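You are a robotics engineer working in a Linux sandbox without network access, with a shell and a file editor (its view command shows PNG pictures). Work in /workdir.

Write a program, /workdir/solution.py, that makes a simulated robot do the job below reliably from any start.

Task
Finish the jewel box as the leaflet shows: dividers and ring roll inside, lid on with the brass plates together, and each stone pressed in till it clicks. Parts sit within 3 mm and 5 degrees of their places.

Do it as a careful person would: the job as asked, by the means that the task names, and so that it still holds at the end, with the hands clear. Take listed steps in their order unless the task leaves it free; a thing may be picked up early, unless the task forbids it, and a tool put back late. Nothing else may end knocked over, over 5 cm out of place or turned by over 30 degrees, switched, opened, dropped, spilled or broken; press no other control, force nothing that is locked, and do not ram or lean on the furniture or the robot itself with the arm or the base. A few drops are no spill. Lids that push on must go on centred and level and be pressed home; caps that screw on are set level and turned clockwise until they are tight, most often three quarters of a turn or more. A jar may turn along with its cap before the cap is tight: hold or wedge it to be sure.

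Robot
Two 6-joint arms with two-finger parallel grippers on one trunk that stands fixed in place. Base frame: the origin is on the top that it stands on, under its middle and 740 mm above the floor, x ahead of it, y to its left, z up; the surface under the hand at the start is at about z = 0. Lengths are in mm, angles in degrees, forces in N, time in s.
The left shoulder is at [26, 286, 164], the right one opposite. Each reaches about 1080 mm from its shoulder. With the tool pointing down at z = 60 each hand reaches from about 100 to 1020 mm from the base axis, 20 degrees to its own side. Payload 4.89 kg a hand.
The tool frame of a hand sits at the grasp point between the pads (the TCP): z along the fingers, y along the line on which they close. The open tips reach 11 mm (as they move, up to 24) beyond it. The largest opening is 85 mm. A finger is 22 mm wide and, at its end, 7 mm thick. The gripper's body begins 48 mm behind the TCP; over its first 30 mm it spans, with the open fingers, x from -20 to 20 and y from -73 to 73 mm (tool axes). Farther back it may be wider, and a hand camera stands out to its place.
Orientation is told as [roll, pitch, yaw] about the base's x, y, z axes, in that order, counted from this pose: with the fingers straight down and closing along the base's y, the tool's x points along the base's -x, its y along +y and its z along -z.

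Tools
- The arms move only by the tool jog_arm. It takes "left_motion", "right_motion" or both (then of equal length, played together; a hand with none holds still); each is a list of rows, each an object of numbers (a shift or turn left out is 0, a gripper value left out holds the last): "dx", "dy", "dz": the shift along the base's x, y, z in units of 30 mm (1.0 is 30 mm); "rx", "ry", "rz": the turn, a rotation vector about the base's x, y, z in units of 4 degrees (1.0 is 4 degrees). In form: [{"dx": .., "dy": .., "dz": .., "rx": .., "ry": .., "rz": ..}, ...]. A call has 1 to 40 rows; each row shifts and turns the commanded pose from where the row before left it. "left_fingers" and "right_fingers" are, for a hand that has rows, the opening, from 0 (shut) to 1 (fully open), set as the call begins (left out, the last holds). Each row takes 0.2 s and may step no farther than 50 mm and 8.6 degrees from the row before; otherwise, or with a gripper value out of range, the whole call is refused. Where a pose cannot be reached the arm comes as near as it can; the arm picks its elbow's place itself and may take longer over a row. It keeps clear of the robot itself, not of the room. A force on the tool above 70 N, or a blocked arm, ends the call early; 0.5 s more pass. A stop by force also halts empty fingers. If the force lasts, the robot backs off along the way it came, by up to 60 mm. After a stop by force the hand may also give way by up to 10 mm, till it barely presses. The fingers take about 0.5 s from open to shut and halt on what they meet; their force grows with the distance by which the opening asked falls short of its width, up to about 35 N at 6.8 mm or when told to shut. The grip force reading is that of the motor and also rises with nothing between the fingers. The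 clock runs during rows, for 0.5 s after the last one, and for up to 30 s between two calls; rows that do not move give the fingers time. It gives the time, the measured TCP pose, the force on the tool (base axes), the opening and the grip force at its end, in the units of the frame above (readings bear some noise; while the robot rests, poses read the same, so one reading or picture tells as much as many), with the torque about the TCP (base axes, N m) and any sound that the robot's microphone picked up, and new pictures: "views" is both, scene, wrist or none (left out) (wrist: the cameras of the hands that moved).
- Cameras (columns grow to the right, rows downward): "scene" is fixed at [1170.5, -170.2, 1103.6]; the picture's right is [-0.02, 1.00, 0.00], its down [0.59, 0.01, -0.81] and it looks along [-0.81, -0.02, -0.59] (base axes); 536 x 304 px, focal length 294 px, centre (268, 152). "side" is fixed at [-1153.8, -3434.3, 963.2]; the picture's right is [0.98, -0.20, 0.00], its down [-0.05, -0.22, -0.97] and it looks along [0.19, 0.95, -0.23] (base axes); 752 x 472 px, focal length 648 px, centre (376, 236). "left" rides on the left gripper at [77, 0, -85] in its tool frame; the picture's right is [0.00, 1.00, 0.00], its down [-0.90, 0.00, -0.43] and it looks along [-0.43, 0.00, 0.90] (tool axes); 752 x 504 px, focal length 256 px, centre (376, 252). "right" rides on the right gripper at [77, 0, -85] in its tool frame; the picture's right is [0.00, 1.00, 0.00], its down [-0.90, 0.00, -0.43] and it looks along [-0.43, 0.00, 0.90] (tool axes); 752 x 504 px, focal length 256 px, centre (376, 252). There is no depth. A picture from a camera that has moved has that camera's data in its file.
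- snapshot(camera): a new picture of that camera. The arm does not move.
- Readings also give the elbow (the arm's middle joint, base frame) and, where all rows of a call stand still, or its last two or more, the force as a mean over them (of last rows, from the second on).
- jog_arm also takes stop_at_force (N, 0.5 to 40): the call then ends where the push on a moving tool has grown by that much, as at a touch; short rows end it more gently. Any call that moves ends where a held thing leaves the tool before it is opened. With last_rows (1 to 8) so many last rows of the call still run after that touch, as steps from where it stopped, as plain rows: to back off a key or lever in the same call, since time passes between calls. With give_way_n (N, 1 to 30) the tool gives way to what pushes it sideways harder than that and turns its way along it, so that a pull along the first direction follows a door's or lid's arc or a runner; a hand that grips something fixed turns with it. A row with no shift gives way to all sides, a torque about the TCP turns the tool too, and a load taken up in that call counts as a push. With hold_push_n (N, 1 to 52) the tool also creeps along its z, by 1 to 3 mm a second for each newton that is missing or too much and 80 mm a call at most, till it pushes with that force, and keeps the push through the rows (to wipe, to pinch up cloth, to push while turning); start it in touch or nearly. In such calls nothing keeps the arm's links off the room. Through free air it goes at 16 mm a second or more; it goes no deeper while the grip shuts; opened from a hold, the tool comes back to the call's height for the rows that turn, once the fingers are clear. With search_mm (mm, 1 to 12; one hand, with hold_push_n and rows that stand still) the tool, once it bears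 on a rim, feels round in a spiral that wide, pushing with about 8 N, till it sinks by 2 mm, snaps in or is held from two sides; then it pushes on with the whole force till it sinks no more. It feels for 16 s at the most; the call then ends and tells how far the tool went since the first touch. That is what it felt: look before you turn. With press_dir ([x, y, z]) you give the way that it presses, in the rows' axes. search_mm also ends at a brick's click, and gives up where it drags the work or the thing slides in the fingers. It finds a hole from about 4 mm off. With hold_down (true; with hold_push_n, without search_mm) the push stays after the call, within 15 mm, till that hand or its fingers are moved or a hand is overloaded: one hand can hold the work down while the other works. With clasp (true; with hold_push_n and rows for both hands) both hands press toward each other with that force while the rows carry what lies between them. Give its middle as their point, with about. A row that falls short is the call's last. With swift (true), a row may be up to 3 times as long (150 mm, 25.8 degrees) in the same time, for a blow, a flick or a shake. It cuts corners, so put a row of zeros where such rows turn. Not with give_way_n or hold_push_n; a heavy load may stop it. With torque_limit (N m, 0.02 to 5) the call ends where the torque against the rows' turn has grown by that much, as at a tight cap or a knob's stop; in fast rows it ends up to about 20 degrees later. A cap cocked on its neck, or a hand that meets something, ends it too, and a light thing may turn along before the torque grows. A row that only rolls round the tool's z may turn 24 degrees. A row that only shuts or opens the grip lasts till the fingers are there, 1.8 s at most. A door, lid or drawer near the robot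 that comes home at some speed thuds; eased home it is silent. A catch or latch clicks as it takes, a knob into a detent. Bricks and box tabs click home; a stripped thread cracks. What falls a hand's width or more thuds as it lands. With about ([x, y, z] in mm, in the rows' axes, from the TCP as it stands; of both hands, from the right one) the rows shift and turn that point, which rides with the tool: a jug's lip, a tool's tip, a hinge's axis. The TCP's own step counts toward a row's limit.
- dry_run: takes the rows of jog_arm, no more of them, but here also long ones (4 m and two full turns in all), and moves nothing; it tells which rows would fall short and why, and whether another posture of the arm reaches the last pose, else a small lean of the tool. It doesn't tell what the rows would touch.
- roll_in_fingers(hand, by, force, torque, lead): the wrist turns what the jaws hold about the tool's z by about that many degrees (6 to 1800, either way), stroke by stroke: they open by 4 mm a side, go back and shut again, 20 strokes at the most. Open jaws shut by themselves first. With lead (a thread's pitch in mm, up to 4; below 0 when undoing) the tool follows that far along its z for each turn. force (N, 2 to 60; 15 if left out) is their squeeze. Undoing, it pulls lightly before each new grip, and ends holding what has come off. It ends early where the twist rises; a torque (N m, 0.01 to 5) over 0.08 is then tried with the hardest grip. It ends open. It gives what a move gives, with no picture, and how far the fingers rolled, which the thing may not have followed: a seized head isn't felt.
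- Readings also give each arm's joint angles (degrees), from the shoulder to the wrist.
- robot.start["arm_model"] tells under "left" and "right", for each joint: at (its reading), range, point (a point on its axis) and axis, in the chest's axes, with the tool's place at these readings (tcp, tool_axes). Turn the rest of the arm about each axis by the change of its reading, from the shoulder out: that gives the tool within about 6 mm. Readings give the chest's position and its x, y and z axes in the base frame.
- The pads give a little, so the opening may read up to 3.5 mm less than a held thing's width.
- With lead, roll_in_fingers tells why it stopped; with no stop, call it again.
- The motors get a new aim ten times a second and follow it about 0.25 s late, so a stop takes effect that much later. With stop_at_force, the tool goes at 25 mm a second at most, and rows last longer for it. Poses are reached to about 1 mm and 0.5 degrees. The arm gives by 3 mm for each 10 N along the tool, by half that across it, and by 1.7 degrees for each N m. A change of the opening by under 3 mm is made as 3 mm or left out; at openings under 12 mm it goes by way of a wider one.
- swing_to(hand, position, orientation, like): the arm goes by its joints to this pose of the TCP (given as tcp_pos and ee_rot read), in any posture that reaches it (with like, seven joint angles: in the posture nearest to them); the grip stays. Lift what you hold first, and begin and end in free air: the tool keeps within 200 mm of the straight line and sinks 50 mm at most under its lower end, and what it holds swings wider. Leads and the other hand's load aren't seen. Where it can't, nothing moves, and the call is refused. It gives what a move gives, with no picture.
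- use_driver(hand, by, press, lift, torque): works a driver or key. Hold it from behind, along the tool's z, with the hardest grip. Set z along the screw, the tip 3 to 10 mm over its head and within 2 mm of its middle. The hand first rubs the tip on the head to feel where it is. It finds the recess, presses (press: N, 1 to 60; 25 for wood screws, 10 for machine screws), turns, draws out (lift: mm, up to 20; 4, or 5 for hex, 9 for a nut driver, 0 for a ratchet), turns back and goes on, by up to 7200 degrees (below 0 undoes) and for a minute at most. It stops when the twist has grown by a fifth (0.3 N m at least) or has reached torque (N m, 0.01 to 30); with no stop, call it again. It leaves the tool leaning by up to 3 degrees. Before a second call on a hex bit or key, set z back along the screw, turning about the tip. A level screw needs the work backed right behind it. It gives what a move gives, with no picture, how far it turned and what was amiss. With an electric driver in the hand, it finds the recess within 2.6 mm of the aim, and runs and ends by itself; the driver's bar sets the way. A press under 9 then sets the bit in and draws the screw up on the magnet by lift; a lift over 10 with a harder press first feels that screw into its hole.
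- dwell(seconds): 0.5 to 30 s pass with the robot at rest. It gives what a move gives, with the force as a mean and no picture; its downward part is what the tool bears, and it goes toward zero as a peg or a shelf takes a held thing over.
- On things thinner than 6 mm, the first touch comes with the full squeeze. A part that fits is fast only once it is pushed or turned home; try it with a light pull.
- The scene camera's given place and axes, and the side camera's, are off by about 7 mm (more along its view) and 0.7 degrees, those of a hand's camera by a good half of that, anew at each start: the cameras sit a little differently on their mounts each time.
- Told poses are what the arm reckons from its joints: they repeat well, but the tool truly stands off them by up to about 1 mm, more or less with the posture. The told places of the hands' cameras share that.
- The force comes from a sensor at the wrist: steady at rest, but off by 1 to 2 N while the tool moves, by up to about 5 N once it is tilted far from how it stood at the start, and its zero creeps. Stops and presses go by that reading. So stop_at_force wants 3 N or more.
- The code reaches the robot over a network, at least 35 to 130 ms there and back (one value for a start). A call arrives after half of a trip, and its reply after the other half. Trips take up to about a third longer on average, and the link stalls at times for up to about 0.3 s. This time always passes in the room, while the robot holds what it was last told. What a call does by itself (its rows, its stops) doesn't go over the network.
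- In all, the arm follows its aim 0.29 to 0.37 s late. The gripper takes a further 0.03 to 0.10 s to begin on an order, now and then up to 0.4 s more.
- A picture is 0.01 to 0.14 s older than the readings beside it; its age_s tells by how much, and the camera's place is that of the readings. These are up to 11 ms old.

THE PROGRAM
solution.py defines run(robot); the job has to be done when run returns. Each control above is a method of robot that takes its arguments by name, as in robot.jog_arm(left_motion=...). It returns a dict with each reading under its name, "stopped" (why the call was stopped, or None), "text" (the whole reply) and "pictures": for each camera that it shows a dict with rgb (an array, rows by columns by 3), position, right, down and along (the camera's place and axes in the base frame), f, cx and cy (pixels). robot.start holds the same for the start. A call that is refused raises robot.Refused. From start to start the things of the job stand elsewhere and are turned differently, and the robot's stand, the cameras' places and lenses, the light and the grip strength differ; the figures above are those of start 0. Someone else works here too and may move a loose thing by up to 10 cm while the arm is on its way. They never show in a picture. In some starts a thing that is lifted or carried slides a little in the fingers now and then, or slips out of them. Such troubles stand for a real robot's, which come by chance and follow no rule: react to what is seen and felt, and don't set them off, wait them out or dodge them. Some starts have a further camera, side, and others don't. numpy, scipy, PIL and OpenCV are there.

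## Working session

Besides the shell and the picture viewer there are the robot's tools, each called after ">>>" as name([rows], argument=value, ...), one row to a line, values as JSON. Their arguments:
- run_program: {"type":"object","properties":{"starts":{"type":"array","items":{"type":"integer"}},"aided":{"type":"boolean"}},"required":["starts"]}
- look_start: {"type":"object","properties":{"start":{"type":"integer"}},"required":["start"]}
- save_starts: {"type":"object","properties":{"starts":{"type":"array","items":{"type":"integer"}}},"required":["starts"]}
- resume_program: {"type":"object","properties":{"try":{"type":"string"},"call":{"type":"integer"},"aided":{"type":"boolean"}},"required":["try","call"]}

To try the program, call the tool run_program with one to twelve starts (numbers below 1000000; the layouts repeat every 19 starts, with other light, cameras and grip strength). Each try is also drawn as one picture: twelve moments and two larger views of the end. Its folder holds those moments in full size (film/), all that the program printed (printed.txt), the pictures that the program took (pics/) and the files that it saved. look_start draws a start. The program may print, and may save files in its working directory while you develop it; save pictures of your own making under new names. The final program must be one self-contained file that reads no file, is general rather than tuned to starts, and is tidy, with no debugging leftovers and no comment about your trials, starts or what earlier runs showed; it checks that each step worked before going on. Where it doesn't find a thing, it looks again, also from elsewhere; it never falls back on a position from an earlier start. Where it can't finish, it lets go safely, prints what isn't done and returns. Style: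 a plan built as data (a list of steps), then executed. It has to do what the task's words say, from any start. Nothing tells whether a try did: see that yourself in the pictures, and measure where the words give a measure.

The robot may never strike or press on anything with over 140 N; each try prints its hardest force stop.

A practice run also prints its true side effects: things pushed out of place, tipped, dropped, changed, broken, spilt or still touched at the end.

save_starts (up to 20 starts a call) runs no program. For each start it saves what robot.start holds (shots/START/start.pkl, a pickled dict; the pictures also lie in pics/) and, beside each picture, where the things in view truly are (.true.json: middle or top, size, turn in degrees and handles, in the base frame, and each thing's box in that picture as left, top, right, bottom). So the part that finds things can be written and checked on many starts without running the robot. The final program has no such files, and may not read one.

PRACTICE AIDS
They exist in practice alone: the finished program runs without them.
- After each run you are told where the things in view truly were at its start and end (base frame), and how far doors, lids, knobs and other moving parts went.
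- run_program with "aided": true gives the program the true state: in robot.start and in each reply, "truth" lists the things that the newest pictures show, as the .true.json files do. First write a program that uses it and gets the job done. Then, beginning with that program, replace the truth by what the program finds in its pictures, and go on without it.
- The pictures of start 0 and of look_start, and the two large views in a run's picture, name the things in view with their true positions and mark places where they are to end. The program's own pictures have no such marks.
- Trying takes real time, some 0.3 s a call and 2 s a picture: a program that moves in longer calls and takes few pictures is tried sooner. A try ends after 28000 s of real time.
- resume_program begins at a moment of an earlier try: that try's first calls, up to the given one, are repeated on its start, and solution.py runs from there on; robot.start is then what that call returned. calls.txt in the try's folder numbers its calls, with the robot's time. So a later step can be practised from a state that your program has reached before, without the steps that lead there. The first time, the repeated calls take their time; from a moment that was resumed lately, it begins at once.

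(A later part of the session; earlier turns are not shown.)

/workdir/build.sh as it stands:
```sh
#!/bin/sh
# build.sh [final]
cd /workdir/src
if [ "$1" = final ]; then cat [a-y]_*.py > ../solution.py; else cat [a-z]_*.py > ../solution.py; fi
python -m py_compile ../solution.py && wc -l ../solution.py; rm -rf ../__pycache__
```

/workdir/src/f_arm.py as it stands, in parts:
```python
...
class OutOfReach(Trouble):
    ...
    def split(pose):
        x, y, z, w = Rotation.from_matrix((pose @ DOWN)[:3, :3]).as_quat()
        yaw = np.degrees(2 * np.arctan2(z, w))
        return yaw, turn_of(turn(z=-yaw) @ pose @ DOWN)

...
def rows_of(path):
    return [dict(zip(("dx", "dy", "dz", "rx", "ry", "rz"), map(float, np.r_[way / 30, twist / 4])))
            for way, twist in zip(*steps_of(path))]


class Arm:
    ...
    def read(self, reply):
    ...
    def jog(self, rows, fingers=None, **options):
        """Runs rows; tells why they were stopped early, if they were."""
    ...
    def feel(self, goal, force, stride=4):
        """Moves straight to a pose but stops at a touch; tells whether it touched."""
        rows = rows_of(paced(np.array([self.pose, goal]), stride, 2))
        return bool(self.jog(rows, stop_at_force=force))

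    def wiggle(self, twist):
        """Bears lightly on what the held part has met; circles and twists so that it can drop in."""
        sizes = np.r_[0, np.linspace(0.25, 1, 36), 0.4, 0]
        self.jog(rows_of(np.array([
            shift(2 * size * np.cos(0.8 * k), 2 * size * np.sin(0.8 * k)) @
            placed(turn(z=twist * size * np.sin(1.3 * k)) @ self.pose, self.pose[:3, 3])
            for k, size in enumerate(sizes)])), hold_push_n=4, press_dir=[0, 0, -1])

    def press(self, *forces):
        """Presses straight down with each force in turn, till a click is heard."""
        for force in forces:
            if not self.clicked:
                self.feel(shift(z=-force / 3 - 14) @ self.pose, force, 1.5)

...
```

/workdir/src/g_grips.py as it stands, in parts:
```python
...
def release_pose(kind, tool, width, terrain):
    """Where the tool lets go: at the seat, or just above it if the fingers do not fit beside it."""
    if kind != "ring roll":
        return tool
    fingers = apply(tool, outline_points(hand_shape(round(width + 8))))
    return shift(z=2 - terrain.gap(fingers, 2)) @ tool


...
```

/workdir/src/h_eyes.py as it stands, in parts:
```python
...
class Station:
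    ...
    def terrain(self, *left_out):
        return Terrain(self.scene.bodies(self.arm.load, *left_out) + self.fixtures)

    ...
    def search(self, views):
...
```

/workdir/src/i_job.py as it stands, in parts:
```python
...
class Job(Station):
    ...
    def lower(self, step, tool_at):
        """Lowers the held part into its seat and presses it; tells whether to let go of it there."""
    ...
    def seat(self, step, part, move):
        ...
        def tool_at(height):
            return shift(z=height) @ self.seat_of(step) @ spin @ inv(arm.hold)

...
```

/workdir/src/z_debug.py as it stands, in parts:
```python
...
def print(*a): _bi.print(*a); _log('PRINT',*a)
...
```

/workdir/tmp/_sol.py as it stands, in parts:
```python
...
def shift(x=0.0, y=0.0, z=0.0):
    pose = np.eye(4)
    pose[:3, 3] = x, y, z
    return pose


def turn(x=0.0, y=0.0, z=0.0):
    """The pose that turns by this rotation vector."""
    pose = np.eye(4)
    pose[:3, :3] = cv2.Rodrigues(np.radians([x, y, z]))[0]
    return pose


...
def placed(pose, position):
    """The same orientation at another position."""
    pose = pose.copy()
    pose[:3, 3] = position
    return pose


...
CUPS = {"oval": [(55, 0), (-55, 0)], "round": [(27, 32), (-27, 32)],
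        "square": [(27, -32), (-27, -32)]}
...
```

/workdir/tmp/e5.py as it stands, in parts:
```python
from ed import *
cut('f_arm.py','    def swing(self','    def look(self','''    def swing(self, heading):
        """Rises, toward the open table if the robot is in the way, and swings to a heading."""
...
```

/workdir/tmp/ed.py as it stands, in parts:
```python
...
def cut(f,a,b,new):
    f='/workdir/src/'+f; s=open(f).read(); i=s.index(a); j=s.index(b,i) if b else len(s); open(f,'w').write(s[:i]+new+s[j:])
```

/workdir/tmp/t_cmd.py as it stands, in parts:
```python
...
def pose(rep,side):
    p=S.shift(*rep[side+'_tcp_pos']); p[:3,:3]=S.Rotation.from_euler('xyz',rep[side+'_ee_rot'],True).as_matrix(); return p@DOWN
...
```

```bash
cd /workdir; cat src/i_job.py
```

```text
# ---------------------------------------------------------------- the job

Step = namedtuple("Step", "kind base seat entry")    # entry: height over the seat at which it goes in
PLAN = [
    Step("short divider", "box", shift(CROSSING, 0, FLOOR) @ turn(z=90), RIM - FLOOR),
    Step("long divider", "box", shift(0, 0, FLOOR), RIM - FLOOR),
    Step("ring roll", "box", shift(26.5, 25, FLOOR), RIM - FLOOR),
    Step("lid", "box", shift(0, 0, LID_FOOT), RIM - LID_FOOT),
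    *[Step(kind, "lid", shift(x, y, LID_TOP), 4.5) for kind, cups in CUPS.items() for x, y in cups],
]
ATTEMPTS = 30


class Job(Station):
    """Carries out the steps of the plan."""

    def __init__(self, robot):
        super().__init__(robot)
        self.setbacks = (Trouble, robot.Refused)
        self.seated = []
        self.doubts = 0      # how often the present part has seemed to slide
        self.fumbles = 0     # how many grips at it have failed in a row

    def seat_of(self, step):
        base = self.thing(step.base)
        if base.pose is None:
            raise Trouble(f"the {base.name} is not where it was")
        return base.pose @ step.seat

    def part_for(self, step):
        """The loose part of the step's kind that is nearest to its seat; looks for it if need be."""
        for surveys_left in (2, 1, 0):
            parts = [thing for thing in self.scene.things if thing.kind == step.kind and
                     thing not in self.seated and thing.pose is not None]
            if parts and self.thing(step.base).pose is not None:
                return min(parts, key=lambda part: norm(part.centre - self.seat_of(step)[:3, 3]))
            if surveys_left:
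                self.survey()
        raise Trouble(f"the {step.kind} or the {step.base} is not to be seen")

    def moves(self, arm, part, step):
        terrain = self.terrain(part)
        return moves_for(arm, part, self.seat_of(step), free_spots(part, self.arms, terrain), terrain)

    def choose_arm(self, part, step, shunned):
        def cost(arm):
            move = next(self.moves(arm, part, step), None)
            return (move.cost if move else 1500) + 70 * (arm is not self.arm) + 500 * shunned.count(arm)

        self.use(min(self.arms, key=cost))
        if not self.arm.calibrated:
            self.calibrate()

    def choose_move(self, part, step):
        """The best move that the robot says it can make, and the way to its start."""
        arm, terrain = self.arm, self.terrain()
        for _ in self.starts():
            ways = {}
            for move in self.moves(arm, part, step):
                grasp, put = part.pose @ move.grip.tool, move.goal @ move.grip.tool
                if grasp.tobytes() not in ways:
                    way = arm.route(self.above(part, move), terrain, opening=move.opening)
                    ways[grasp.tobytes()] = way if way is not None and arm.reaches([*way, grasp]) else None
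                way = ways[grasp.tobytes()]
                if way is None:
                    continue
                carry = arm.route(shift(z=50) @ put, terrain, way[-1], move.grip.width)
                if carry is not None and arm.reaches([*way[::4], *carry[::4], carry[-1], put]):
                    return move, way
        raise OutOfReach(f"the {part.name} is out of reach")

    @staticmethod
    def above(part, move):
        return part.pose @ move.grip.tool @ shift(z=-(22 + part.shape.size[2]))

    def pick(self, part, move, way, views):
        arm = self.arm
        arm.follow(way, fingers=move.opening)
        before = part.pose
        view = self.look()
        play = 3, 3, 0.01 if abs(before[2, :3]).max() > 0.9998 else 0.5, 0.2, 0.2, 3
        if (part.pose is None or mismatch(part.shape, part.pose, before)[0] > 3 or
                self.refit(part, [view] + views[:1], play) < 0.2):
            raise Trouble(f"the {part.name} has moved")
        grasp = part.pose @ move.grip.tool
        arm.aim(self.above(part, move), (1, 1, 3))
        self.fumbles += 1
        if arm.feel(grasp, 8, 5):
            arm.draw_back(40)
            raise Trouble(f"the fingers met something at the {part.name}")
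        flat = np.ptp(apply(part.pose, part.shape.points)[:, 2]) < 13
        if flat and self.terrain(part).gap(apply(grasp, hand_shape(round(move.grip.width)).points)) < 3:
            arm.feel(shift(z=-7) @ grasp, 3, 1)     # the tips must be right down to get hold of it
        else:
            arm.aim(grasp, (1, 1, 0.7))
        off = (inv(arm.pose) @ grasp)[:3, 3]
        arm.set_fingers(0)
        if abs(arm.opening - move.grip.width) > 3:
            arm.set_fingers(move.opening)
            arm.draw_back(40)
            self.scene.doubt(part)
            raise Trouble(f"the fingers missed the {part.name}")
        self.fumbles = 0
        part.ride_on(None)
        part.taken_from.append(part.pose)
        arm.load, arm.hold = part, shift(off[0], 0, off[2]) @ inv(move.grip.tool)
        arm.rise(18)

    def has_slid(self, view):
        """Whether the held part shows elsewhere in the fingers than where it was gripped."""
        arm, part = self.arm, self.arm.load
        shape, others, swivels = part.shape, self.scene.bodies(part), part.kind == "lid"
        evidence, play = Evidence(shape, [view], others), (2, 0.3, 0.01, 0.01, 0.01, 4 if swivels else 0.1)

        def trial(slide):
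            pose = fit([(shape, view.tool @ slide @ arm.hold)], [view], others, play, frame=view.tool)[0]
            return evidence.likeness(pose), inv(view.tool) @ pose

        slides = [shift(x) for x in (0, 3, -3, 6, -6)] + [turn(z=yaw) for yaw in (5, -5)] * swivels
        _, hold = max(map(trial, slides), key=itemgetter(0))
        return not alike(hold @ shift(*shape.centre), arm.hold @ shift(*shape.centre), 2, 1.5)

    def set_down(self):
        """Sets the held part down on a bare spot: upright if the grip allows, else facing a new way."""
        arm, part, terrain = self.arm, self.arm.load, self.terrain()
        spin, tools = arm.posture(arm.pose[None]).spin, []

        def cost(option):
            pose = option[1] @ arm.hold
            repeats = sum(alike(pose, earlier, np.inf, 80) for earlier in part.taken_from)
            return option[0] + 100 * repeats * (tilt_of(pose) > 45)

        for _, variants in ways_to_lie(part.shape, free_spots(part, self.arms, terrain)):
            options = [option for goals in variants
                       for option in put_options(arm, goals @ inv(arm.hold), arm.opening, spin, terrain)]
            tools += [tool for _, tool in sorted(options, key=cost)[:12]]
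        goal = shift(z=-28) @ self.travel(*(shift(z=28) @ tool for tool in tools))
        arm.feel(shift(z=-6) @ goal, 4, 2)
        if (arm.pose - goal)[2, 3] > 2:      # one end has come down first
            arm.feel(shift(z=-4) @ goal, 14, 2)
        arm.release(arm.opening + 10)
        arm.draw_back(45)

    def line_up(self, step, tool_at):
        """Brings the held part just over its seat, as seen from there."""
        arm, base = self.arm, self.thing(step.base)
        height = max(step.entry + 14, 32)
        for _ in range(4):
            tool = tool_at(height)
            spots = [tool]
            if step.kind == "lid":     # the lid would hide the box
                back = 135 - apply(inv(tool) @ base.pose, base.shape.points)[:, 0].max()
                spots = [tool @ shift(-back, aside) for aside in (0, 110, -110)] + spots
            self.travel(*spots)
            view = self.look()
            if self.doubts < 3 and self.has_slid(view):
                self.doubts += 1
                raise Trouble(f"the {arm.load.name} has slid in the fingers")
            if not self.track(base, view):
                self.look_for(base)
            elif norm((tool_at(height) - tool)[:3, 3]) < 8:
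                if step.kind == "lid":
                    self.travel(tool_at(height))
                return arm.aim(tool_at(step.entry + 7))
        raise Trouble(f"the {base.name} is not seen clearly")

    def lower(self, step, tool_at):
        """Lowers the held part into its seat and presses it; tells whether to let go of it there."""
        arm, stone = self.arm, step.kind in CUPS

        def sunk():
            return (arm.pose - tool_at(0))[2, 3] < min(0.65 * step.entry, 8)

        if step.kind == "ring roll":
            return not arm.feel(release_pose(step.kind, tool_at(0), arm.opening, self.terrain()), 5, 2)
        for wiggled in (False, True, True):
            if wiggled:
                arm.wiggle(5 if stone else 1)
            if not arm.feel(placed(arm.pose, [*arm.pose[:2, 3], tool_at(-7)[2, 3]]), 5, 2):
                return False
            if stone and (sunk() or wiggled):
                arm.press(18, 28)
            elif step.kind == "lid" and sunk():
                arm.press(18)
            if arm.clicked or sunk():
                return True
        return stone

    def seat(self, step, part, move):
        arm = self.arm
        spin = inv(self.seat_of(step)) @ move.goal
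        spin = turn(z=min(part.shape.spins, key=lambda angle: abs(wrapped(angle - yaw_of(spin)))))

        def tool_at(height):
            return shift(z=height) @ self.seat_of(step) @ spin @ inv(arm.hold)

        for _ in range(2):
            self.line_up(step, tool_at)
            went_in = self.lower(step, tool_at)
            if went_in:
                arm.release(arm.opening + 9)
                part.pose = self.seat_of(step) @ spin
            arm.rise((tool_at(step.entry + 30) - arm.pose)[2, 3])
            if went_in:
                return
        raise Trouble(f"the {part.name} does not go in")

    def lid_sits(self, lid):
        """Looks whether the lid lies level and fully down; from then on the box goes with it."""
        box, views = self.thing("box"), []
        lid.pose = box.pose @ shift(z=LID_FOOT)
        for slant in (12, 45):
            views.append(self.look_at(lid, slant, views))
        if lid.pose is None:
            return False
        lid.pose = fit([lid.body], views, self.scene.bodies(lid, box), LEVEL, (18, 12, 8, 5))[0]
        quality = self.refit(lid, views, FREE)
        if quality < 0.4 or tilt_of(lid.pose) > 1.6 or abs(lid.pose[2, 3] - LID_FOOT) > 2:
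            return False
        lid.pose, lid.level = shift(*lid.pose[:2, 3], LID_FOOT) @ turn(z=yaw_of(lid.pose)), LID_FOOT
        box.base, box.own_pose, box.missing = lid, shift(z=-LID_FOOT), False
        return True

    def sits(self, step, part):
        """Looks whether the part sits where it belongs."""
        base = self.thing(step.base)
        if step.kind == "lid":
            return self.lid_sits(part)
        part.pose = placed(part.pose, [*part.pose[:2, 3], self.seat_of(step)[2, 3]])
        part.ride_on(base)
        view = self.look_at(part, 12)
        if not self.track(base, view):
            raise Trouble(f"the {base.name} is not where it was")
        if self.refit(part, [view], (5, 5, 1, 1, 1, 5)) > 0.3:
            distance, angle = mismatch(part.shape, part.pose, self.seat_of(step))
            if distance < 2.6 and angle < (8 if step.kind in CUPS else 4.5):
                return True
        part.ride_on(None)
        return False

    def poise_over(self, part):
        """Brings the shut fingers just over the middle of a part."""
        arm, terrain = self.arm, self.terrain()
        top = shift(*part.centre[:2], terrain.under(part.centre, 11) + tip_reach(0) + 6)
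        tools = np.array([top @ turn(z=yaw) @ DOWN for yaw in range(0, 360, 30)])
        spins = arm.posture(np.array([arm.pose, *tools])).spin
        costs = strain(arm, tools, 0, terrain) + abs(spins[1:] - spins[0]) / 20
        arm.set_fingers(0)
        arm.aim(self.travel(*tools[np.argsort(costs)]))

    def click_in(self, stone):
        """Presses on a stone in its cup."""
        self.poise_over(stone)
        self.arm.press(22, 32, 40)
        self.arm.draw_back(30)

    def drag(self, part):
        """Bears lightly on a part that is hemmed in, and draws it to where there is more room."""
        arm, terrain, skin = self.arm, self.terrain(part), apply(part.pose, part.shape.skin[0])

        def crowding(way):
            return sum(weight * np.maximum(terrain.under(points, margin) - points[:, 2], 0).mean()
                       for points, margin, weight in ((skin + way / 2, 0, 5), (skin + way, 0, 5),
                                                      (skin + way, 12, 1)))

        way = min((np.r_[distance * direction, 0] for distance in (8, 12, 18) for direction in ellipse(1, 1)),
                  key=crowding)
        self.poise_over(part)
        if arm.feel(shift(z=-22) @ arm.pose, 3, 2):
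            arm.jog(rows_of(paced(np.array([arm.pose, shift(*way) @ arm.pose]), 1.5, 2)),
                    hold_push_n=3, press_dir=[0, 0, -1])
        arm.draw_back(40)

    def is_home(self, step, part):
        """Makes sure of a part that is at its seat: by sight, and a stone by its click."""
        if not self.arm.clicked:
            if not self.sits(step, part):
                return False
            if step.kind not in CUPS:
                return True
            self.click_in(part)
        if self.arm.clicked:
            part.base, part.own_pose = self.thing(step.base), step.seat
        return self.arm.clicked

    def attempt(self, step, shunned):
        """Brings the step's part to its seat, or a stage nearer; gives the part once it is home."""
        for thing in self.scene.things:
            if thing.missing and thing.pose is None:
                self.look_for(thing)
        if self.arm.load:
            self.set_down()
            base = self.thing(step.base)
            self.track(base, self.look_at(base, 12))     # now that nothing hides it
        part = self.part_for(step)
        if not self.arm.clicked:
            self.choose_arm(part, step, shunned)
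            views = self.inspect(part)
            seat = placed(self.seat_of(step), [*self.seat_of(step)[:2, 3], part.pose[2, 3]])
            if np.less(mismatch(part.shape, part.pose, seat), (3, 10)).all() and self.is_home(step, part):
                return part
            if self.fumbles > 2 or not any(next(self.moves(arm, part, step), None) for arm in self.arms):
                self.fumbles = 0
                return self.drag(part)
            move, way = self.choose_move(part, step)
            self.pick(part, move, way, views)
            if not move.final:
                return self.set_down()
            self.seat(step, part, move)
        return part if self.is_home(step, part) else None

    def perform(self, step):
        """Tries a step till it has worked; tells whether it has."""
        shunned, self.doubts, self.fumbles = [], 0, 0
        for arm in self.arms:
            arm.clicked = False
        for _ in range(ATTEMPTS):
            try:
                part = self.attempt(step, shunned)
            except self.setbacks as trouble:
                print(f"{step.kind}: {trouble}")
                if isinstance(trouble, OutOfReach):
                    shunned.append(self.arm)
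            else:
                if part:
                    self.seated.append(part)
                    return True
        return False

    def withdraw(self):
        """Sets down whatever is still held and takes the hand away from the work."""
        arm = self.arm
        try:
            if arm.load:
                self.set_down()
        except self.setbacks:
            if arm.load:
                arm.feel(shift(z=-arm.pose[2, 3]) @ arm.pose, 5)
                arm.release(arm.opening + 10)
        try:
            arm.swing(20 * arm.sign)
        except self.setbacks as trouble:
            print("Withdrawing:", trouble)


def run(robot):
    job, not_done = Job(robot), []
    for step in PLAN:
        blocked = any(earlier.base == "box" for earlier in not_done)
        if blocked or not job.perform(step):
            not_done.append(step)
    job.withdraw()
    print("Not done: " + ", ".join(step.kind for step in not_done) if not_done else "The box is finished.")
```

```bash
cd /workdir; cat tmp/exp_lid.py; cat src/z_debug.py; cat tmp/ed.py; cat tmp/chk.py
```

```text
def run(robot):
    robot.start=dict(robot.start,arm_model=AM); arm=Arm(robot,'right'); g=np.random.default_rng(SEED); log=open('exp.txt','w')
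    def truth():
        t={x['name']:x for x in robot.snapshot(camera='right').get('truth',[])}
        b,r,l=(t.get(k) for k in('jewel box','ring roll','jewel box lid'))
        return np.r_[b['centre'][:2],b['yaw']],(np.r_[r['centre'][:2],r['yaw']] if r else np.full(3,np.nan))
    Z=85.7; seat=placed(turn(z=24)@DOWN,[193.9,265.2,Z]); before=truth()
    def down(z): return placed(arm.pose,[*arm.pose[:2,3],Z+z])
    def h(): return arm.pose[2,3]-Z
    hard=[0]; jog=arm.jog
    def spy(*a,**k):
        s=jog(*a,**k); hard[0]+=bool(s and '70 N' in s); return s
    arm.jog=spy
    def circle(top,n=36): 
        return [shift(2*s*np.cos(.8*i),2*s*np.sin(.8*i))@placed(turn(z=s*np.sin(1.3*i))@top,top[:3,3]) for i,s in enumerate(np.linspace(.25,1,n))]
    for k in range(N):
        var=VARS[k%len(VARS)]; a=g.uniform(0,7); d=np.r_[g.uniform(1.4,2.0)*np.array([np.cos(a),np.sin(a)]),g.normal()*.3]*(k>0); hard[0]=0
        goal=placed(turn(z=d[2])@seat,seat[:3,3]+[d[0],d[1],14]); arm.jog(rows_of(paced(np.array([arm.pose,goal]),15,4))+[{'dx':0.}]); d=np.r_[(arm.pose-seat)[:2,3],turn_of(arm.pose@inv(seat))[2]]; seq=''
        for wig in (0,1,1,1,1):
            if wig:
                if var=='R' and 'R' not in seq:
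                    arm.set_fingers(26); arm.jog(rows_of(np.array([arm.pose,down(0)]))); arm.set_fingers(0); seq+='R'
                elif var=='S' and 'S' not in seq:
                    arm.jog([{'dx':0.}]*3,hold_push_n=8,search_mm=3,press_dir=[0,0,-1]); seq+='S'
                elif var=='W': arm.wiggle(1); seq+='W'
                else:
                    last=arm.pose; ring=circle(last)
                    for i in range(0,36,4):
                        arm.jog(rows_of(np.array([last]+ring[i:i+4])),hold_push_n=3,press_dir=[0,0,-1]); last=ring[i+3]; seq+='w'
                        if h()<1.5: break
            arm.feel(down(-5),5,1)
            seq+=f'{h():.0f} '
            if h()<1.8: break
        ok=h()<1.8; arm.set_fingers(28); z=down(0); z=placed(turn(z=yaw_of(z@DOWN))@DOWN,z[:3,3])
        t={x['name']:x for x in robot.snapshot(camera='right').get('truth',[])}.get('jewel box lid')
        if t and (t['tilt']>0 or t['centre'][2]>58): seq+=f"TILT{t['tilt']}z{t['centre'][2]:.0f}"; ok=False
        if ok: arm.jog(rows_of(np.array([arm.pose,z]))+[{'dx':0.}])
        arm.set_fingers(0)
        if ok: seat=placed(turn(z=yaw_of(arm.pose@DOWN))@DOWN,[*arm.pose[:2,3],Z])
        else:
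            for _ in range(3):
                arm.feel(down(-5),5,1); arm.wiggle(1); arm.feel(down(-5),5,1)
                if h()<1.8: break
            arm.set_fingers(28); arm.jog(rows_of(np.array([arm.pose,down(0)]))+[{'dx':0.}]); arm.set_fingers(0); seat=placed(turn(z=yaw_of(arm.pose@DOWN))@DOWN,[*arm.pose[:2,3],Z]); seq+='FAIL'
        arm.jog(rows_of(paced(np.array([arm.pose,down(9)]),1.5,2))+rows_of(paced(np.array([down(9),down(30),shift(45,20,35)@seat]),20,4))); now=truth()
        arm.jog(rows_of(paced(np.array([arm.pose,shift(z=30)@seat]),25,4)))
        def rel(s): return apply(turn(z=-s[0][2]),np.r_[s[1][:2]-s[0][:2],0])[:2]
        print(var,d.round(1),seq,'HARD'*hard[0],'box',now[0]-before[0],'roll',(rel(now)-rel(before)).round(1),file=log,flush=True); before=now


# ======== dev harness (never in the final file)
import pickle as _pk, time as _tm, traceback as _tb, builtins as _bi
_KIND={'jewel box':'box','jewel box lid':'lid','divider rack':'rack','stone board':'board','oval stone':'oval','round stone':'round','square stone':'square','ring roll':'ring roll','short divider':'short divider','long divider':'long divider'}
_PROFILE=False; _LOG=[None]; _REC=[]; _ST={'t':0,'n':0,'pic':0,'truth':[],'job':None}; _SNAP=[]
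np.set_printoptions(suppress=True)
def _log(*a): _bi.print(f"[{_ST['n']} p{_ST['pic']} t{_ST['t']:.0f}]",*a,file=_LOG[0],flush=True)
def print(*a): _bi.print(*a); _log('PRINT',*a)
def _err(th,pose=None):
    pose=th.pose if pose is None else pose
    if pose is None: return 'None'
    c=apply(pose,th.shape.centre); ts=[t for t in _ST['truth'] if _KIND.get(t['name'])==th.kind]
    s=f"{c.round(1).tolist()} y{yaw_of(pose):.1f} T{tilt_of(pose):.1f}"
    if not ts: return s
    t=min(ts,key=lambda t:norm(c-t['centre'])); y=min((wrapped(yaw_of(pose)+sp-t['yaw']) for sp in th.shape.spins),key=abs)
    return s+f" ERR {(c-t['centre']).round(1).tolist()} y{y:.1f} trueT{t['tilt']}"
def _state(job): return dict(things=[(t.kind,None if t.own_pose is None else t.own_pose.copy(),None if t.base is None else job.scene.things.index(t.base)) for t in job.scene.things],lens={a.side:a.lens.copy() for a in job.arms},side=job.arm.side,load=job.scene.things.index(job.arm.load) if job.arm.load else None,hold=job.arm.hold,opening=job.arm.opening)
class _Proxy:
    def __init__(s,r): s._r=r; s.start=r.start; s.Refused=r.Refused
    def __getattr__(s,name):
        def call(**kw):
            try: rep=getattr(s._r,name)(**kw)
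            except s.Refused as e:
                _REC.append((name,kw,str(e))); _log('REFUSED',name,e); raise
            _ST['n']+=1; _ST['t']=rep.get('t',_ST['t']); rec=dict(rep)
            if rep.get('pictures'):
                _ST['pic']+=1; _ST['truth']=rep.get('truth',[]); rec['state']=_state(_ST['job']); rec['no']=_ST['pic']
                rec['pictures']={k:dict(p,rgb=cv2.imencode('.png',p['rgb'])[1]) for k,p in rep['pictures'].items()}
            _REC.append((name,kw,rec))
            if name=='jog_arm' and (rep['stopped'] or 'stop_at_force' in kw or 'hold_push_n' in kw or rep.get('heard')):
                h='left' if 'left_motion' in kw else 'right'
                _log('   jog',{k:v for k,v in kw.items() if 'motion' not in k},rep[h+'_tcp_pos'],'F',rep[h+'_wrist_force'],'w',rep[h+'_width'],(rep['stopped'] or '').replace('the force on the tool changed by as much as was asked; the commanded pose now li','TOUCH|').split('|')[0][:200],rep.get(f'the {h} tool went since the first touch',''),rep.get('heard',''))
            if name=='dry_run' and 'short' in rep['text']: _log('   dry',rep['text'][:170])
            return rep
        return call
def _wrap(cls,name,fmt):
    if not hasattr(cls,name): return
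    f=getattr(cls,name)
    def g(s,*a,**k):
        r=f(s,*a,**k); m=fmt(s,r,*a)
        if m: _log(name,m)
        return r
    setattr(cls,name,g)
_wrap(Scene,'find',lambda s,r,t,v,*a:f"{t.kind} v{len(v)} {r} {_err(t)}" if len(v)<3 or not r else None)
_wrap(Scene,'settle',lambda s,r,t,v,*a:f"{t.kind} v{len(v)} {np.round(r,2)} {_err(t)}")
_wrap(Station,'refit',lambda s,r,t,v,*a:f"{t.kind} {np.round(r,2)} {_err(t)}")
_wrap(Station,'find_in_rack',lambda s,r,t,v,*a:f"{t.kind} v{len(v)} {r} {_err(t)}")
_wrap(Station,'calibrate',lambda s,r,*a:f"{s.arm.side} {s.arm.lens.round(2)} {_err(s.thing('box'))}")
_wrap(Job,'choose_move',lambda s,r,p,*a:f"{p.kind} {s.arm.side} cost {r[0].cost:.0f} final {r[0].final} open {r[0].opening} tooltilt {180-tilt_of(p.pose@r[0].grip.tool):.0f}")
_wrap(Job,'sits',lambda s,r,st,p:f"{p.kind} {r} {np.round(mismatch(p.shape,p.pose,s.seat_of(st)),1) if p.pose is not None and s.thing(st.base).pose is not None else None}")
_wrap(Job,'perform',lambda s,r,st:f"{st.kind} {r} ==========")
_wrap(Job,'set_down',lambda s,r:f"tooltilt {180-tilt_of(s.arm.pose):.0f}")
_wrap(Job,'drag',lambda s,r,p:f'{p.kind}')
_wrap(Job,'click_in',lambda s,r,p:f"{s.arm.clicked}")
_DROP={}
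_OVER=0 and {'short divider':15,'long divider':15,'ring roll':15,'lid':25,'oval':15,'round':15,'square':15}; _RNG=[None]; _DONE=set()
_lu=Job.line_up
def _drop(s,step,tool_at):
    p=s.arm.load
    if _OVER and step.kind not in _DONE and step.kind in _OVER:
        _DONE.add(step.kind); g=_RNG[0]=_RNG[0] or np.random.default_rng(int(abs(s.thing('box').pose[0,3]*7+s.thing('box').pose[1,3]))//20)
        goals=[]
        for _ in range(8):
            d=g.normal(size=2)*_OVER[step.kind]; t=tool_at(max(step.entry+18,45)+g.uniform(0,15)); goals.append(placed(turn(z=g.normal()*_OVER[step.kind]*.8)@t,t[:3,3]+[*d,0]))
        t=s.travel(*goals); _log('SABOTAGE',p.kind,(t-tool_at(0))[:3,3].round(),turn_of(t@inv(tool_at(0))).round())
        s.arm.release(s.arm.opening+30); p.lose(); raise Trouble('dropped on purpose')
    if _DROP.get(step.kind):
        h,tw=_DROP[step.kind].pop(0); sp=free_spots(p,s.arms,s.terrain())[0]
        t=s.travel(*[shift(sp[0],sp[1],h)@turn(z=y)@turn(*tw)@DOWN for y in (0,60,-60,120,-120,180)]); _log('SABOTAGE',p.kind)
        s.arm.release(s.arm.opening+30); p.lose(); raise Trouble('dropped on purpose')
    return _lu(s,step,tool_at)
Job.line_up=_drop
_SLIP={'short divider':.35,'long divider':.35,'ring roll':1,'lid':1,'oval':1,'round':1,'square':1}; _fo=Arm.follow
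def _slip(s,path,*a,**k):
    p=s.load
    if p and p.kind in _SLIP and p.kind not in _DONE and len(path)>3:
        _DONE.add(p.kind); b=_ST['job'].thing('box').pose; g=_RNG[0]=_RNG[0] or np.random.default_rng(int(abs(b[0,3]*7+b[1,3]))//20+_ST['n'])
        rows=rows_of(paced(np.array(path),26,6)); k=int(g.uniform(0,_SLIP[p.kind])*len(rows)); s.jog(rows[:k]); _log('SABOTAGE',p.kind,p.centre.round(),k,len(rows))
        s.load=None; s.jog(rows[k:k+3]+[{'dx':0.0}],s.opening+12); p.lose(); raise Trouble('dropped on purpose')
    return _fo(s,path,*a,**k)
Arm.follow=_slip
def _hold(s,r,v,*a):
    p=s.arm.load
    return f"{p.kind} {'SLID' if r else ''} w{s.arm.opening} held: {_err(p,v.tool@s.arm.hold)}"
_wrap(Job,'has_slid',_hold)
_init=Job.__init__
def _i(s,*a): _ST['job']=s; _init(s,*a)
Job.__init__=_i
_RESUME=None
def _resumed(robot):
    R=_RESUME; robot.start=dict(robot.start,arm_model=R['arm_model']); job=Job(robot); th=job.scene.things
    for t,(k,p,b) in zip(th,R['things']): t.own_pose=None if p is None else np.array(p); t.base=None if b is None else th[b]
    for a in job.arms: a.lens[:]=R['lens'][a.side]; a.calibrated=bool(a.lens.any()); a.parked=a.side!=R['side']
    job.arm=next(a for a in job.arms if not a.parked); lid=job.thing('lid')
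    if job.thing('box').base is lid: lid.level=LID_FOOT; job.seated.append(lid)
    job.seated+=[t for t in th if t.base is not None and t.base.kind in('box','lid') and t.kind!='box']
    for t in th:
        if t.kind==PLAN[R['step']].kind and t.pose is not None: t.taken_from.append(t.pose)
    print([job.perform(step) for step in PLAN[R['step']:R['upto']]]); job.withdraw()
_run=_resumed if _RESUME else run
def run(robot):
    _LOG[0]=open('log.txt','w'); t0=_tm.process_time(); t1=_tm.time()
    import cProfile,pstats; pr=cProfile.Profile(_tm.process_time)
    try: pr.runcall(_run,_Proxy(robot)) if _PROFILE else _run(_Proxy(robot))
    except BaseException:
        _log(_tb.format_exc()); _bi.print(_tb.format_exc()[-500:])
    if _PROFILE: pstats.Stats(pr,stream=open('prof.txt','w')).sort_stats('cumtime').print_stats(60)
    _log('END cpu',round(_tm.process_time()-t0),'wall',round(_tm.time()-t1),'MB',__import__('resource').getrusage(0).ru_maxrss//1024)
    _pk.dump(({k:v for k,v in robot.start.items() if k!='pictures'},_REC),open('rec.pkl','wb'))
def sub(f,a,b,n=1):
    f='/workdir/src/'+f; s=open(f).read(); assert s.count(a)>=1,(f,a); open(f,'w').write(s.replace(a,b) if n==0 else s.replace(a,b,n))
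def cut(f,a,b,new):
    f='/workdir/src/'+f; s=open(f).read(); i=s.index(a); j=s.index(b,i) if b else len(s); open(f,'w').write(s[:i]+new+s[j:])
"""chk.py RUN : worst offsets from the truth of an aided run;  chk.py - : the same from pasted 'truly, at the end' lines"""
import sys,re,glob,pickle,numpy as np
SEAT={'short divider':([(-22,0)],90,180,21),'long divider':([(0,0)],0,360,21),'ring roll':([(26.5,25)],0,180,20),'jewel box lid':([(0,0)],0,360,58),
'oval stone':([(55,0),(-55,0)],0,180,60),'round stone':([(27,32),(-27,32)],0,1,60),'square stone':([(27,-32),(-27,-32)],0,90,59)}
def off(t,b):
    seats,yaw,sym,z=SEAT[t['name']]; a=np.radians(b['yaw']); d=np.subtract(t['centre'],b['centre'])[:2]; l=np.array([d@[np.cos(a),np.sin(a)],d@[-np.sin(a),np.cos(a)]])
    return min(np.hypot(np.linalg.norm(l-s),t['centre'][2]-z) for s in seats),abs((t['yaw']-b['yaw']-yaw+sym/2)%sym-sym/2)*(sym>1)
def show(tag,res): print(tag,' '.join(f"{k.split()[0] if 'lid' not in k else 'lid'}:"+'/'.join(f"{d:.1f},{a:.0f}"+'!'*int(d>3 or a>5) for d,a in v) for k,v in res.items()))
def table(tr):
    b=[t for t in tr if t['name']=='jewel box']; res={}
    for t in tr:
        if b and t['name'] in SEAT: res.setdefault(t['name'],[]).append(off(t,b[0]))
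    return res
if sys.argv[1]=='-':
    for l in sys.stdin:
        tr=[dict(name=n.strip(),centre=eval(c),yaw=float(y)) for n,c,y in re.findall(r'([a-z ]+) middle (\[.*?\]), turned (\S+)',l)]
        if tr: show(l.split()[0],table(tr))
else:
    for d in sorted(glob.glob(f'/workdir/runs/{sys.argv[1]}_start*')):
        res={}
        for n,kw,r in pickle.load(open(d+'/rec.pkl','rb'))[1]:
            if isinstance(r,dict) and r.get('truth') and 'no' in r: res.update(table(r['truth']))
        show(d[-8:],{k:[x for x in res.get(k,[]) if x[0]<15] for k in SEAT})
```

```bash
cd /workdir; cat src/b_things.py | head -60; cat > tmp/lidz.py <<'EOF'
import glob,re
for f in sorted(glob.glob('/workdir/runs/02*_start*/log.txt')+glob.glob('/workdir/runs/01[5-9]*_start*/log.txt')):
    L=open(f).read().split('\n'); out=[]
    for i,l in enumerate(L):
        if "'stop_at_force': 18" in l and i>2 and any('has_slid lid' in x for x in L[max(0,i-14):i]) and not any(re.search('has_slid (oval|round|square)',x) for x in L[max(0,i-8):i]):
            j=max(k for k in range(i) if 'has_slid lid' in L[k])
            held=re.search(r'held: \[(.*?)\]',L[j]).group(1)
            zs=[re.search(r'\} \[(.*?)\]',x).group(1).split(',')[2] for x in L[j:i+1] if ' jog ' in x]
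            out.append(zs)
    print(f.split('/')[3],out)
EOF
python tmp/lidz.py | head -60
```

```text
# ---------------------------------------------------------------- the things

STUFFS = ("table", "board", "paper", "black", "wood", "velvet", "brass", "pine",
          "purple", "teal", "orange", "red", "blue", "joint cap")
CROSSING = -22            # where the dividers cross, along the box
FLOOR, RIM = 8, 42        # heights in the box
LID_FOOT, LID_TOP = 35, 17
CUPS = {"oval": [(55, 0), (-55, 0)], "round": [(27, 32), (-27, 32)],
        "square": [(27, -32), (-27, -32)]}


def box_shape():
    solids = [block(72, 47, (0, FLOOR), "velvet"), block(12, (-55.6, -55), (24, 38), "brass")]
    for side in (1, -1):
        solids += [block(80, (47 * side, 55 * side), (0, RIM), "wood"),
                   block((72 * side, 80 * side), 47, (0, RIM), "wood")]
    return Shape(solids)


def lid_shape(settings):
    outlines = {"oval": ellipse(12.9, 17.9), "round": ellipse(12.4, 12.4),
                "square": octagon(11.6, 3.5)}
    cups = [tower(outlines[kind], [(1, LID_TOP), (1, 21.5)], "brass", at)
            for kind, places in settings.items() for at in places]
    return Shape(cups + [block(71.5, 46.5, (0, 7), "wood"), block(80, 55, (7, 15.5), "wood"),
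                         block(78.5, 53.5, (15.5, LID_TOP), "wood"),
                         block(12, (-55.6, -44), (LID_TOP, 18), "brass"),
                         tower(ellipse(5, 5, 16), [(1, LID_TOP), (1, 32)], "brass"),
                         tower(ellipse(10, 10), [(1, 32), (1, 43), (0.7, 46)], "brass")])


def divider_shape(half, notch, bridge):
    return Shape([block((-half, notch - 3.5), 3, (0, 25), "pine"),
                  block((notch - 3.5, notch + 3.5), 3, bridge, "pine"),
                  block((notch + 3.5, half), 3, (0, 25), "pine")],
                 (0,) if notch else (0, 180),
                 [UPRIGHT, ON_END, ON_OTHER_END, ON_FACE, ON_BACK, UPSIDE_DOWN])


def rack_shape():
    return Shape([block(50, 45, (0, 4), "pine")] +
                 [block(50, y, (4, 12), "pine") for y in ((-45, -29.6), 22.4, (29.6, 45))],
                 (0, 180))


def roll_shape():
    ridges = [Solid([(x, middle + y, 18 + z) for x in (-40, 40) for y, z in ellipse(6, 6, 16)],
                    "velvet") for middle in (-12, 0, 12)]
    return Shape([block(40, 18, (0, 18), "velvet")] + ridges, (0, 180),
                 [UPRIGHT, ON_END, ON_FACE, UPSIDE_DOWN])


def leaflet_shape():
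    profile = (-96.5, 0), (50, 265), (53, 265), (-93.5, 0)
    return Shape([Solid([(x, y, z) for x in (-210, 210) for y, z in profile], "paper")])


def dome(band, height):
015_start1 [[' 87.3', ' 87.1']]
015_start12 [[' 86.5', ' 86.4']]
015_start13 [[' 86.1', ' 85.9']]
015_start4 [[' 88.4', ' 88.1', ' 88.2', ' 87.8', ' 87.8', ' 87.8']]
015_start8 [[' 85.8', ' 85.7']]
015_start9 [[' 86.3', ' 86.0']]
016_start10 [[' 85.7', ' 80.6']]
016_start11 [[' 86.8', ' 86.7']]
016_start2 [[' 86.8', ' 76.3']]
016_start3 [[' 87.0', ' 86.7']]
016_start5 [[' 86.6', ' 81.5']]
016_start6 [[' 86.9', ' 76.2']]
016_start7 [[' 85.9', ' 85.9']]
017_start0 [[' 87.0', ' 86.7']]
017_start13 [[' 91.3', ' 86.1', ' 86.2', ' 85.9']]
017_start14 [[' 86.3', ' 84.5']]
017_start15 [[' 86.4', ' 86.3']]
017_start16 [[' 86.0', ' 85.5']]
017_start17 [[' 91.0', ' 85.5', ' 85.7', ' 85.7']]
017_start18 [[' 90.6', ' 85.2', ' 85.3', ' 85.3']]
018_start11 [[' 86.3', ' 86.2']]
018_start14 [[' 87.0', ' 85.1']]
018_start15 [[' 85.9', ' 85.9']]
019_start14 [[' 86.4', ' 83.2']]
020_start100 [[' 91.3', ' 85.8', ' 85.9', ' 85.9']]
020_start101 [[' 86.5', ' 86.3']]
020_start102 [[' 86.7', ' 76.3']]
020_start103 [[' 86.5', ' 86.5']]
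020_start104 [[' 91.6', ' 85.9', ' 86.0', ' 76.9']]
020_start105 [[' 86.9', ' 86.6']]
020_start109 [[' 86.0', ' 85.9']]
021_start0 [[' 86.0', ' 85.9']]
021_start16 []
021_start3 [[' 87.3', ' 87.2']]
022_start0 []
022_start3 []
022_start6 []
022_start7 [[' 85.9', ' 85.9']]
023_start0 []
023_start16 []
023_start3 []
024_start0 [[' 85.8', ' 85.6']]
024_start16 [[' 86.7', ' 86.5']]
024_start3 []
025_start0 []
026_start300 [[' 86.1', ' 86.0']]
026_start302 [[' 86.5', ' 86.3']]
026_start303 [[' 86.9', ' 82.1']]
026_start304 [[' 89.8', ' 76.6']]
026_start305 [[' 86.6', ' 86.4']]
026_start306 [[' 86.4', ' 86.2']]
026_start307 [[' 86.3', ' 86.1']]
026_start308 [[' 86.0', ' 86.0']]
026_start309 [[' 86.9', ' 86.7']]
027_start310 [[' 87.1', ' 84.3']]
027_start311 [[' 87.1', ' 85.8']]
027_start312 [[' 86.5', ' 86.3']]
027_start313 [[' 86.0', ' 85.9']]
027_start314 []
027_start320 [[' 86.5', ' 86.4']]
```

```bash
cd /workdir/tmp; cat > e34.py <<'EOF'
from ed import *
cut('f_arm.py','    def wiggle(self','    def press(self','''    def wiggle(self, twist, force, floor=None):
        """Bears lightly on what the held part has met; circles and twists so that it can drop in.

        With a floor it goes in short bursts, and ends once the tool has sunk to that height.
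        """
        sizes = np.r_[0, np.linspace(0.25, 1, 36), 0.4, 0]
        rows = rows_of(np.array([
            shift(2 * size * np.cos(0.8 * k), 2 * size * np.sin(0.8 * k)) @
            placed(turn(z=twist * size * np.sin(1.3 * k)) @ self.pose, self.pose[:3, 3])
            for k, size in enumerate(sizes)]))
        burst = len(rows) if floor is None else 4
        for first in range(0, len(rows), burst):
            if floor is None or self.pose[2, 3] > floor:
                self.jog(rows[first:first + burst], hold_push_n=force, press_dir=[0, 0, -1])

''')
cut('i_job.py','    def lower(self','    def seat(self','''    def lower(self, step, tool_at):
        """Lowers the held part into its seat and presses it; tells whether to let go of it there."""
        arm, stone, lid = self.arm, step.kind in CUPS, step.kind == "lid"
        if step.kind == "ring roll":
            return not arm.feel(release_pose(step.kind, tool_at(0), arm.opening, self.terrain()), 5, 2)
        seated = tool_at(0)[2, 3]
        for wiggled in (False, True, True):
            if wiggled and lid:
                arm.wiggle(1, 3, floor=seated + 1.5)
            elif wiggled:
                arm.wiggle(5 if stone else 1, 4)
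            if not arm.feel(placed(arm.pose, [*arm.pose[:2, 3], seated - 7]), 5, 0.8 if lid else 2):
                return False
            slack = 1.8 if lid and not wiggled else min(0.65 * step.entry, 8)
            if stone and (wiggled or arm.pose[2, 3] < seated + slack):
                arm.press(18, 28)
            elif lid and arm.pose[2, 3] < seated + slack:
                arm.press(18)
            if arm.clicked or arm.pose[2, 3] < seated + slack:
                return True
        return stone

''')
EOF
python e34.py; cd ..; awk 'length>110' src/[a-y]_*.py; ./build.sh; cat tmp/sum.sh tmp/lg.sh
```

```text
2179 ../solution.py
#!/bin/sh
# sum.sh RUN : the notable lines of each start's log
for d in /workdir/runs/$1_start*; do echo "== $d $(grep END $d/log.txt)"; grep -E "PRINT|REFUSED|Traceback|Error|SLID|hold_push|click_in|SABO|set_down|final False|sits.*False" $d/log.txt | sed -e 's/held:.*ERR/E/' -e "s/jog {'hold_push_n.*-1\]}/SEARCH/" | cut -c1-${2:-150} | head -${3:-25}; done
#!/bin/sh
# lg.sh RUN START FROM TO [width]
awk -v a=$3 -v b=$4 '{n=substr($1,2)+0} n>=a&&n<=b' /workdir/runs/$1_start$2/log.txt | sed -e "s/   jog {'stop_at_force': /feel/" -e "s/   jog {'hold_push_n.*-1\]}/WIGGLE/" -e 's/stopped in row [0-9]* ([a-z]* hand)://' | cut -c1-${5:-160}
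```

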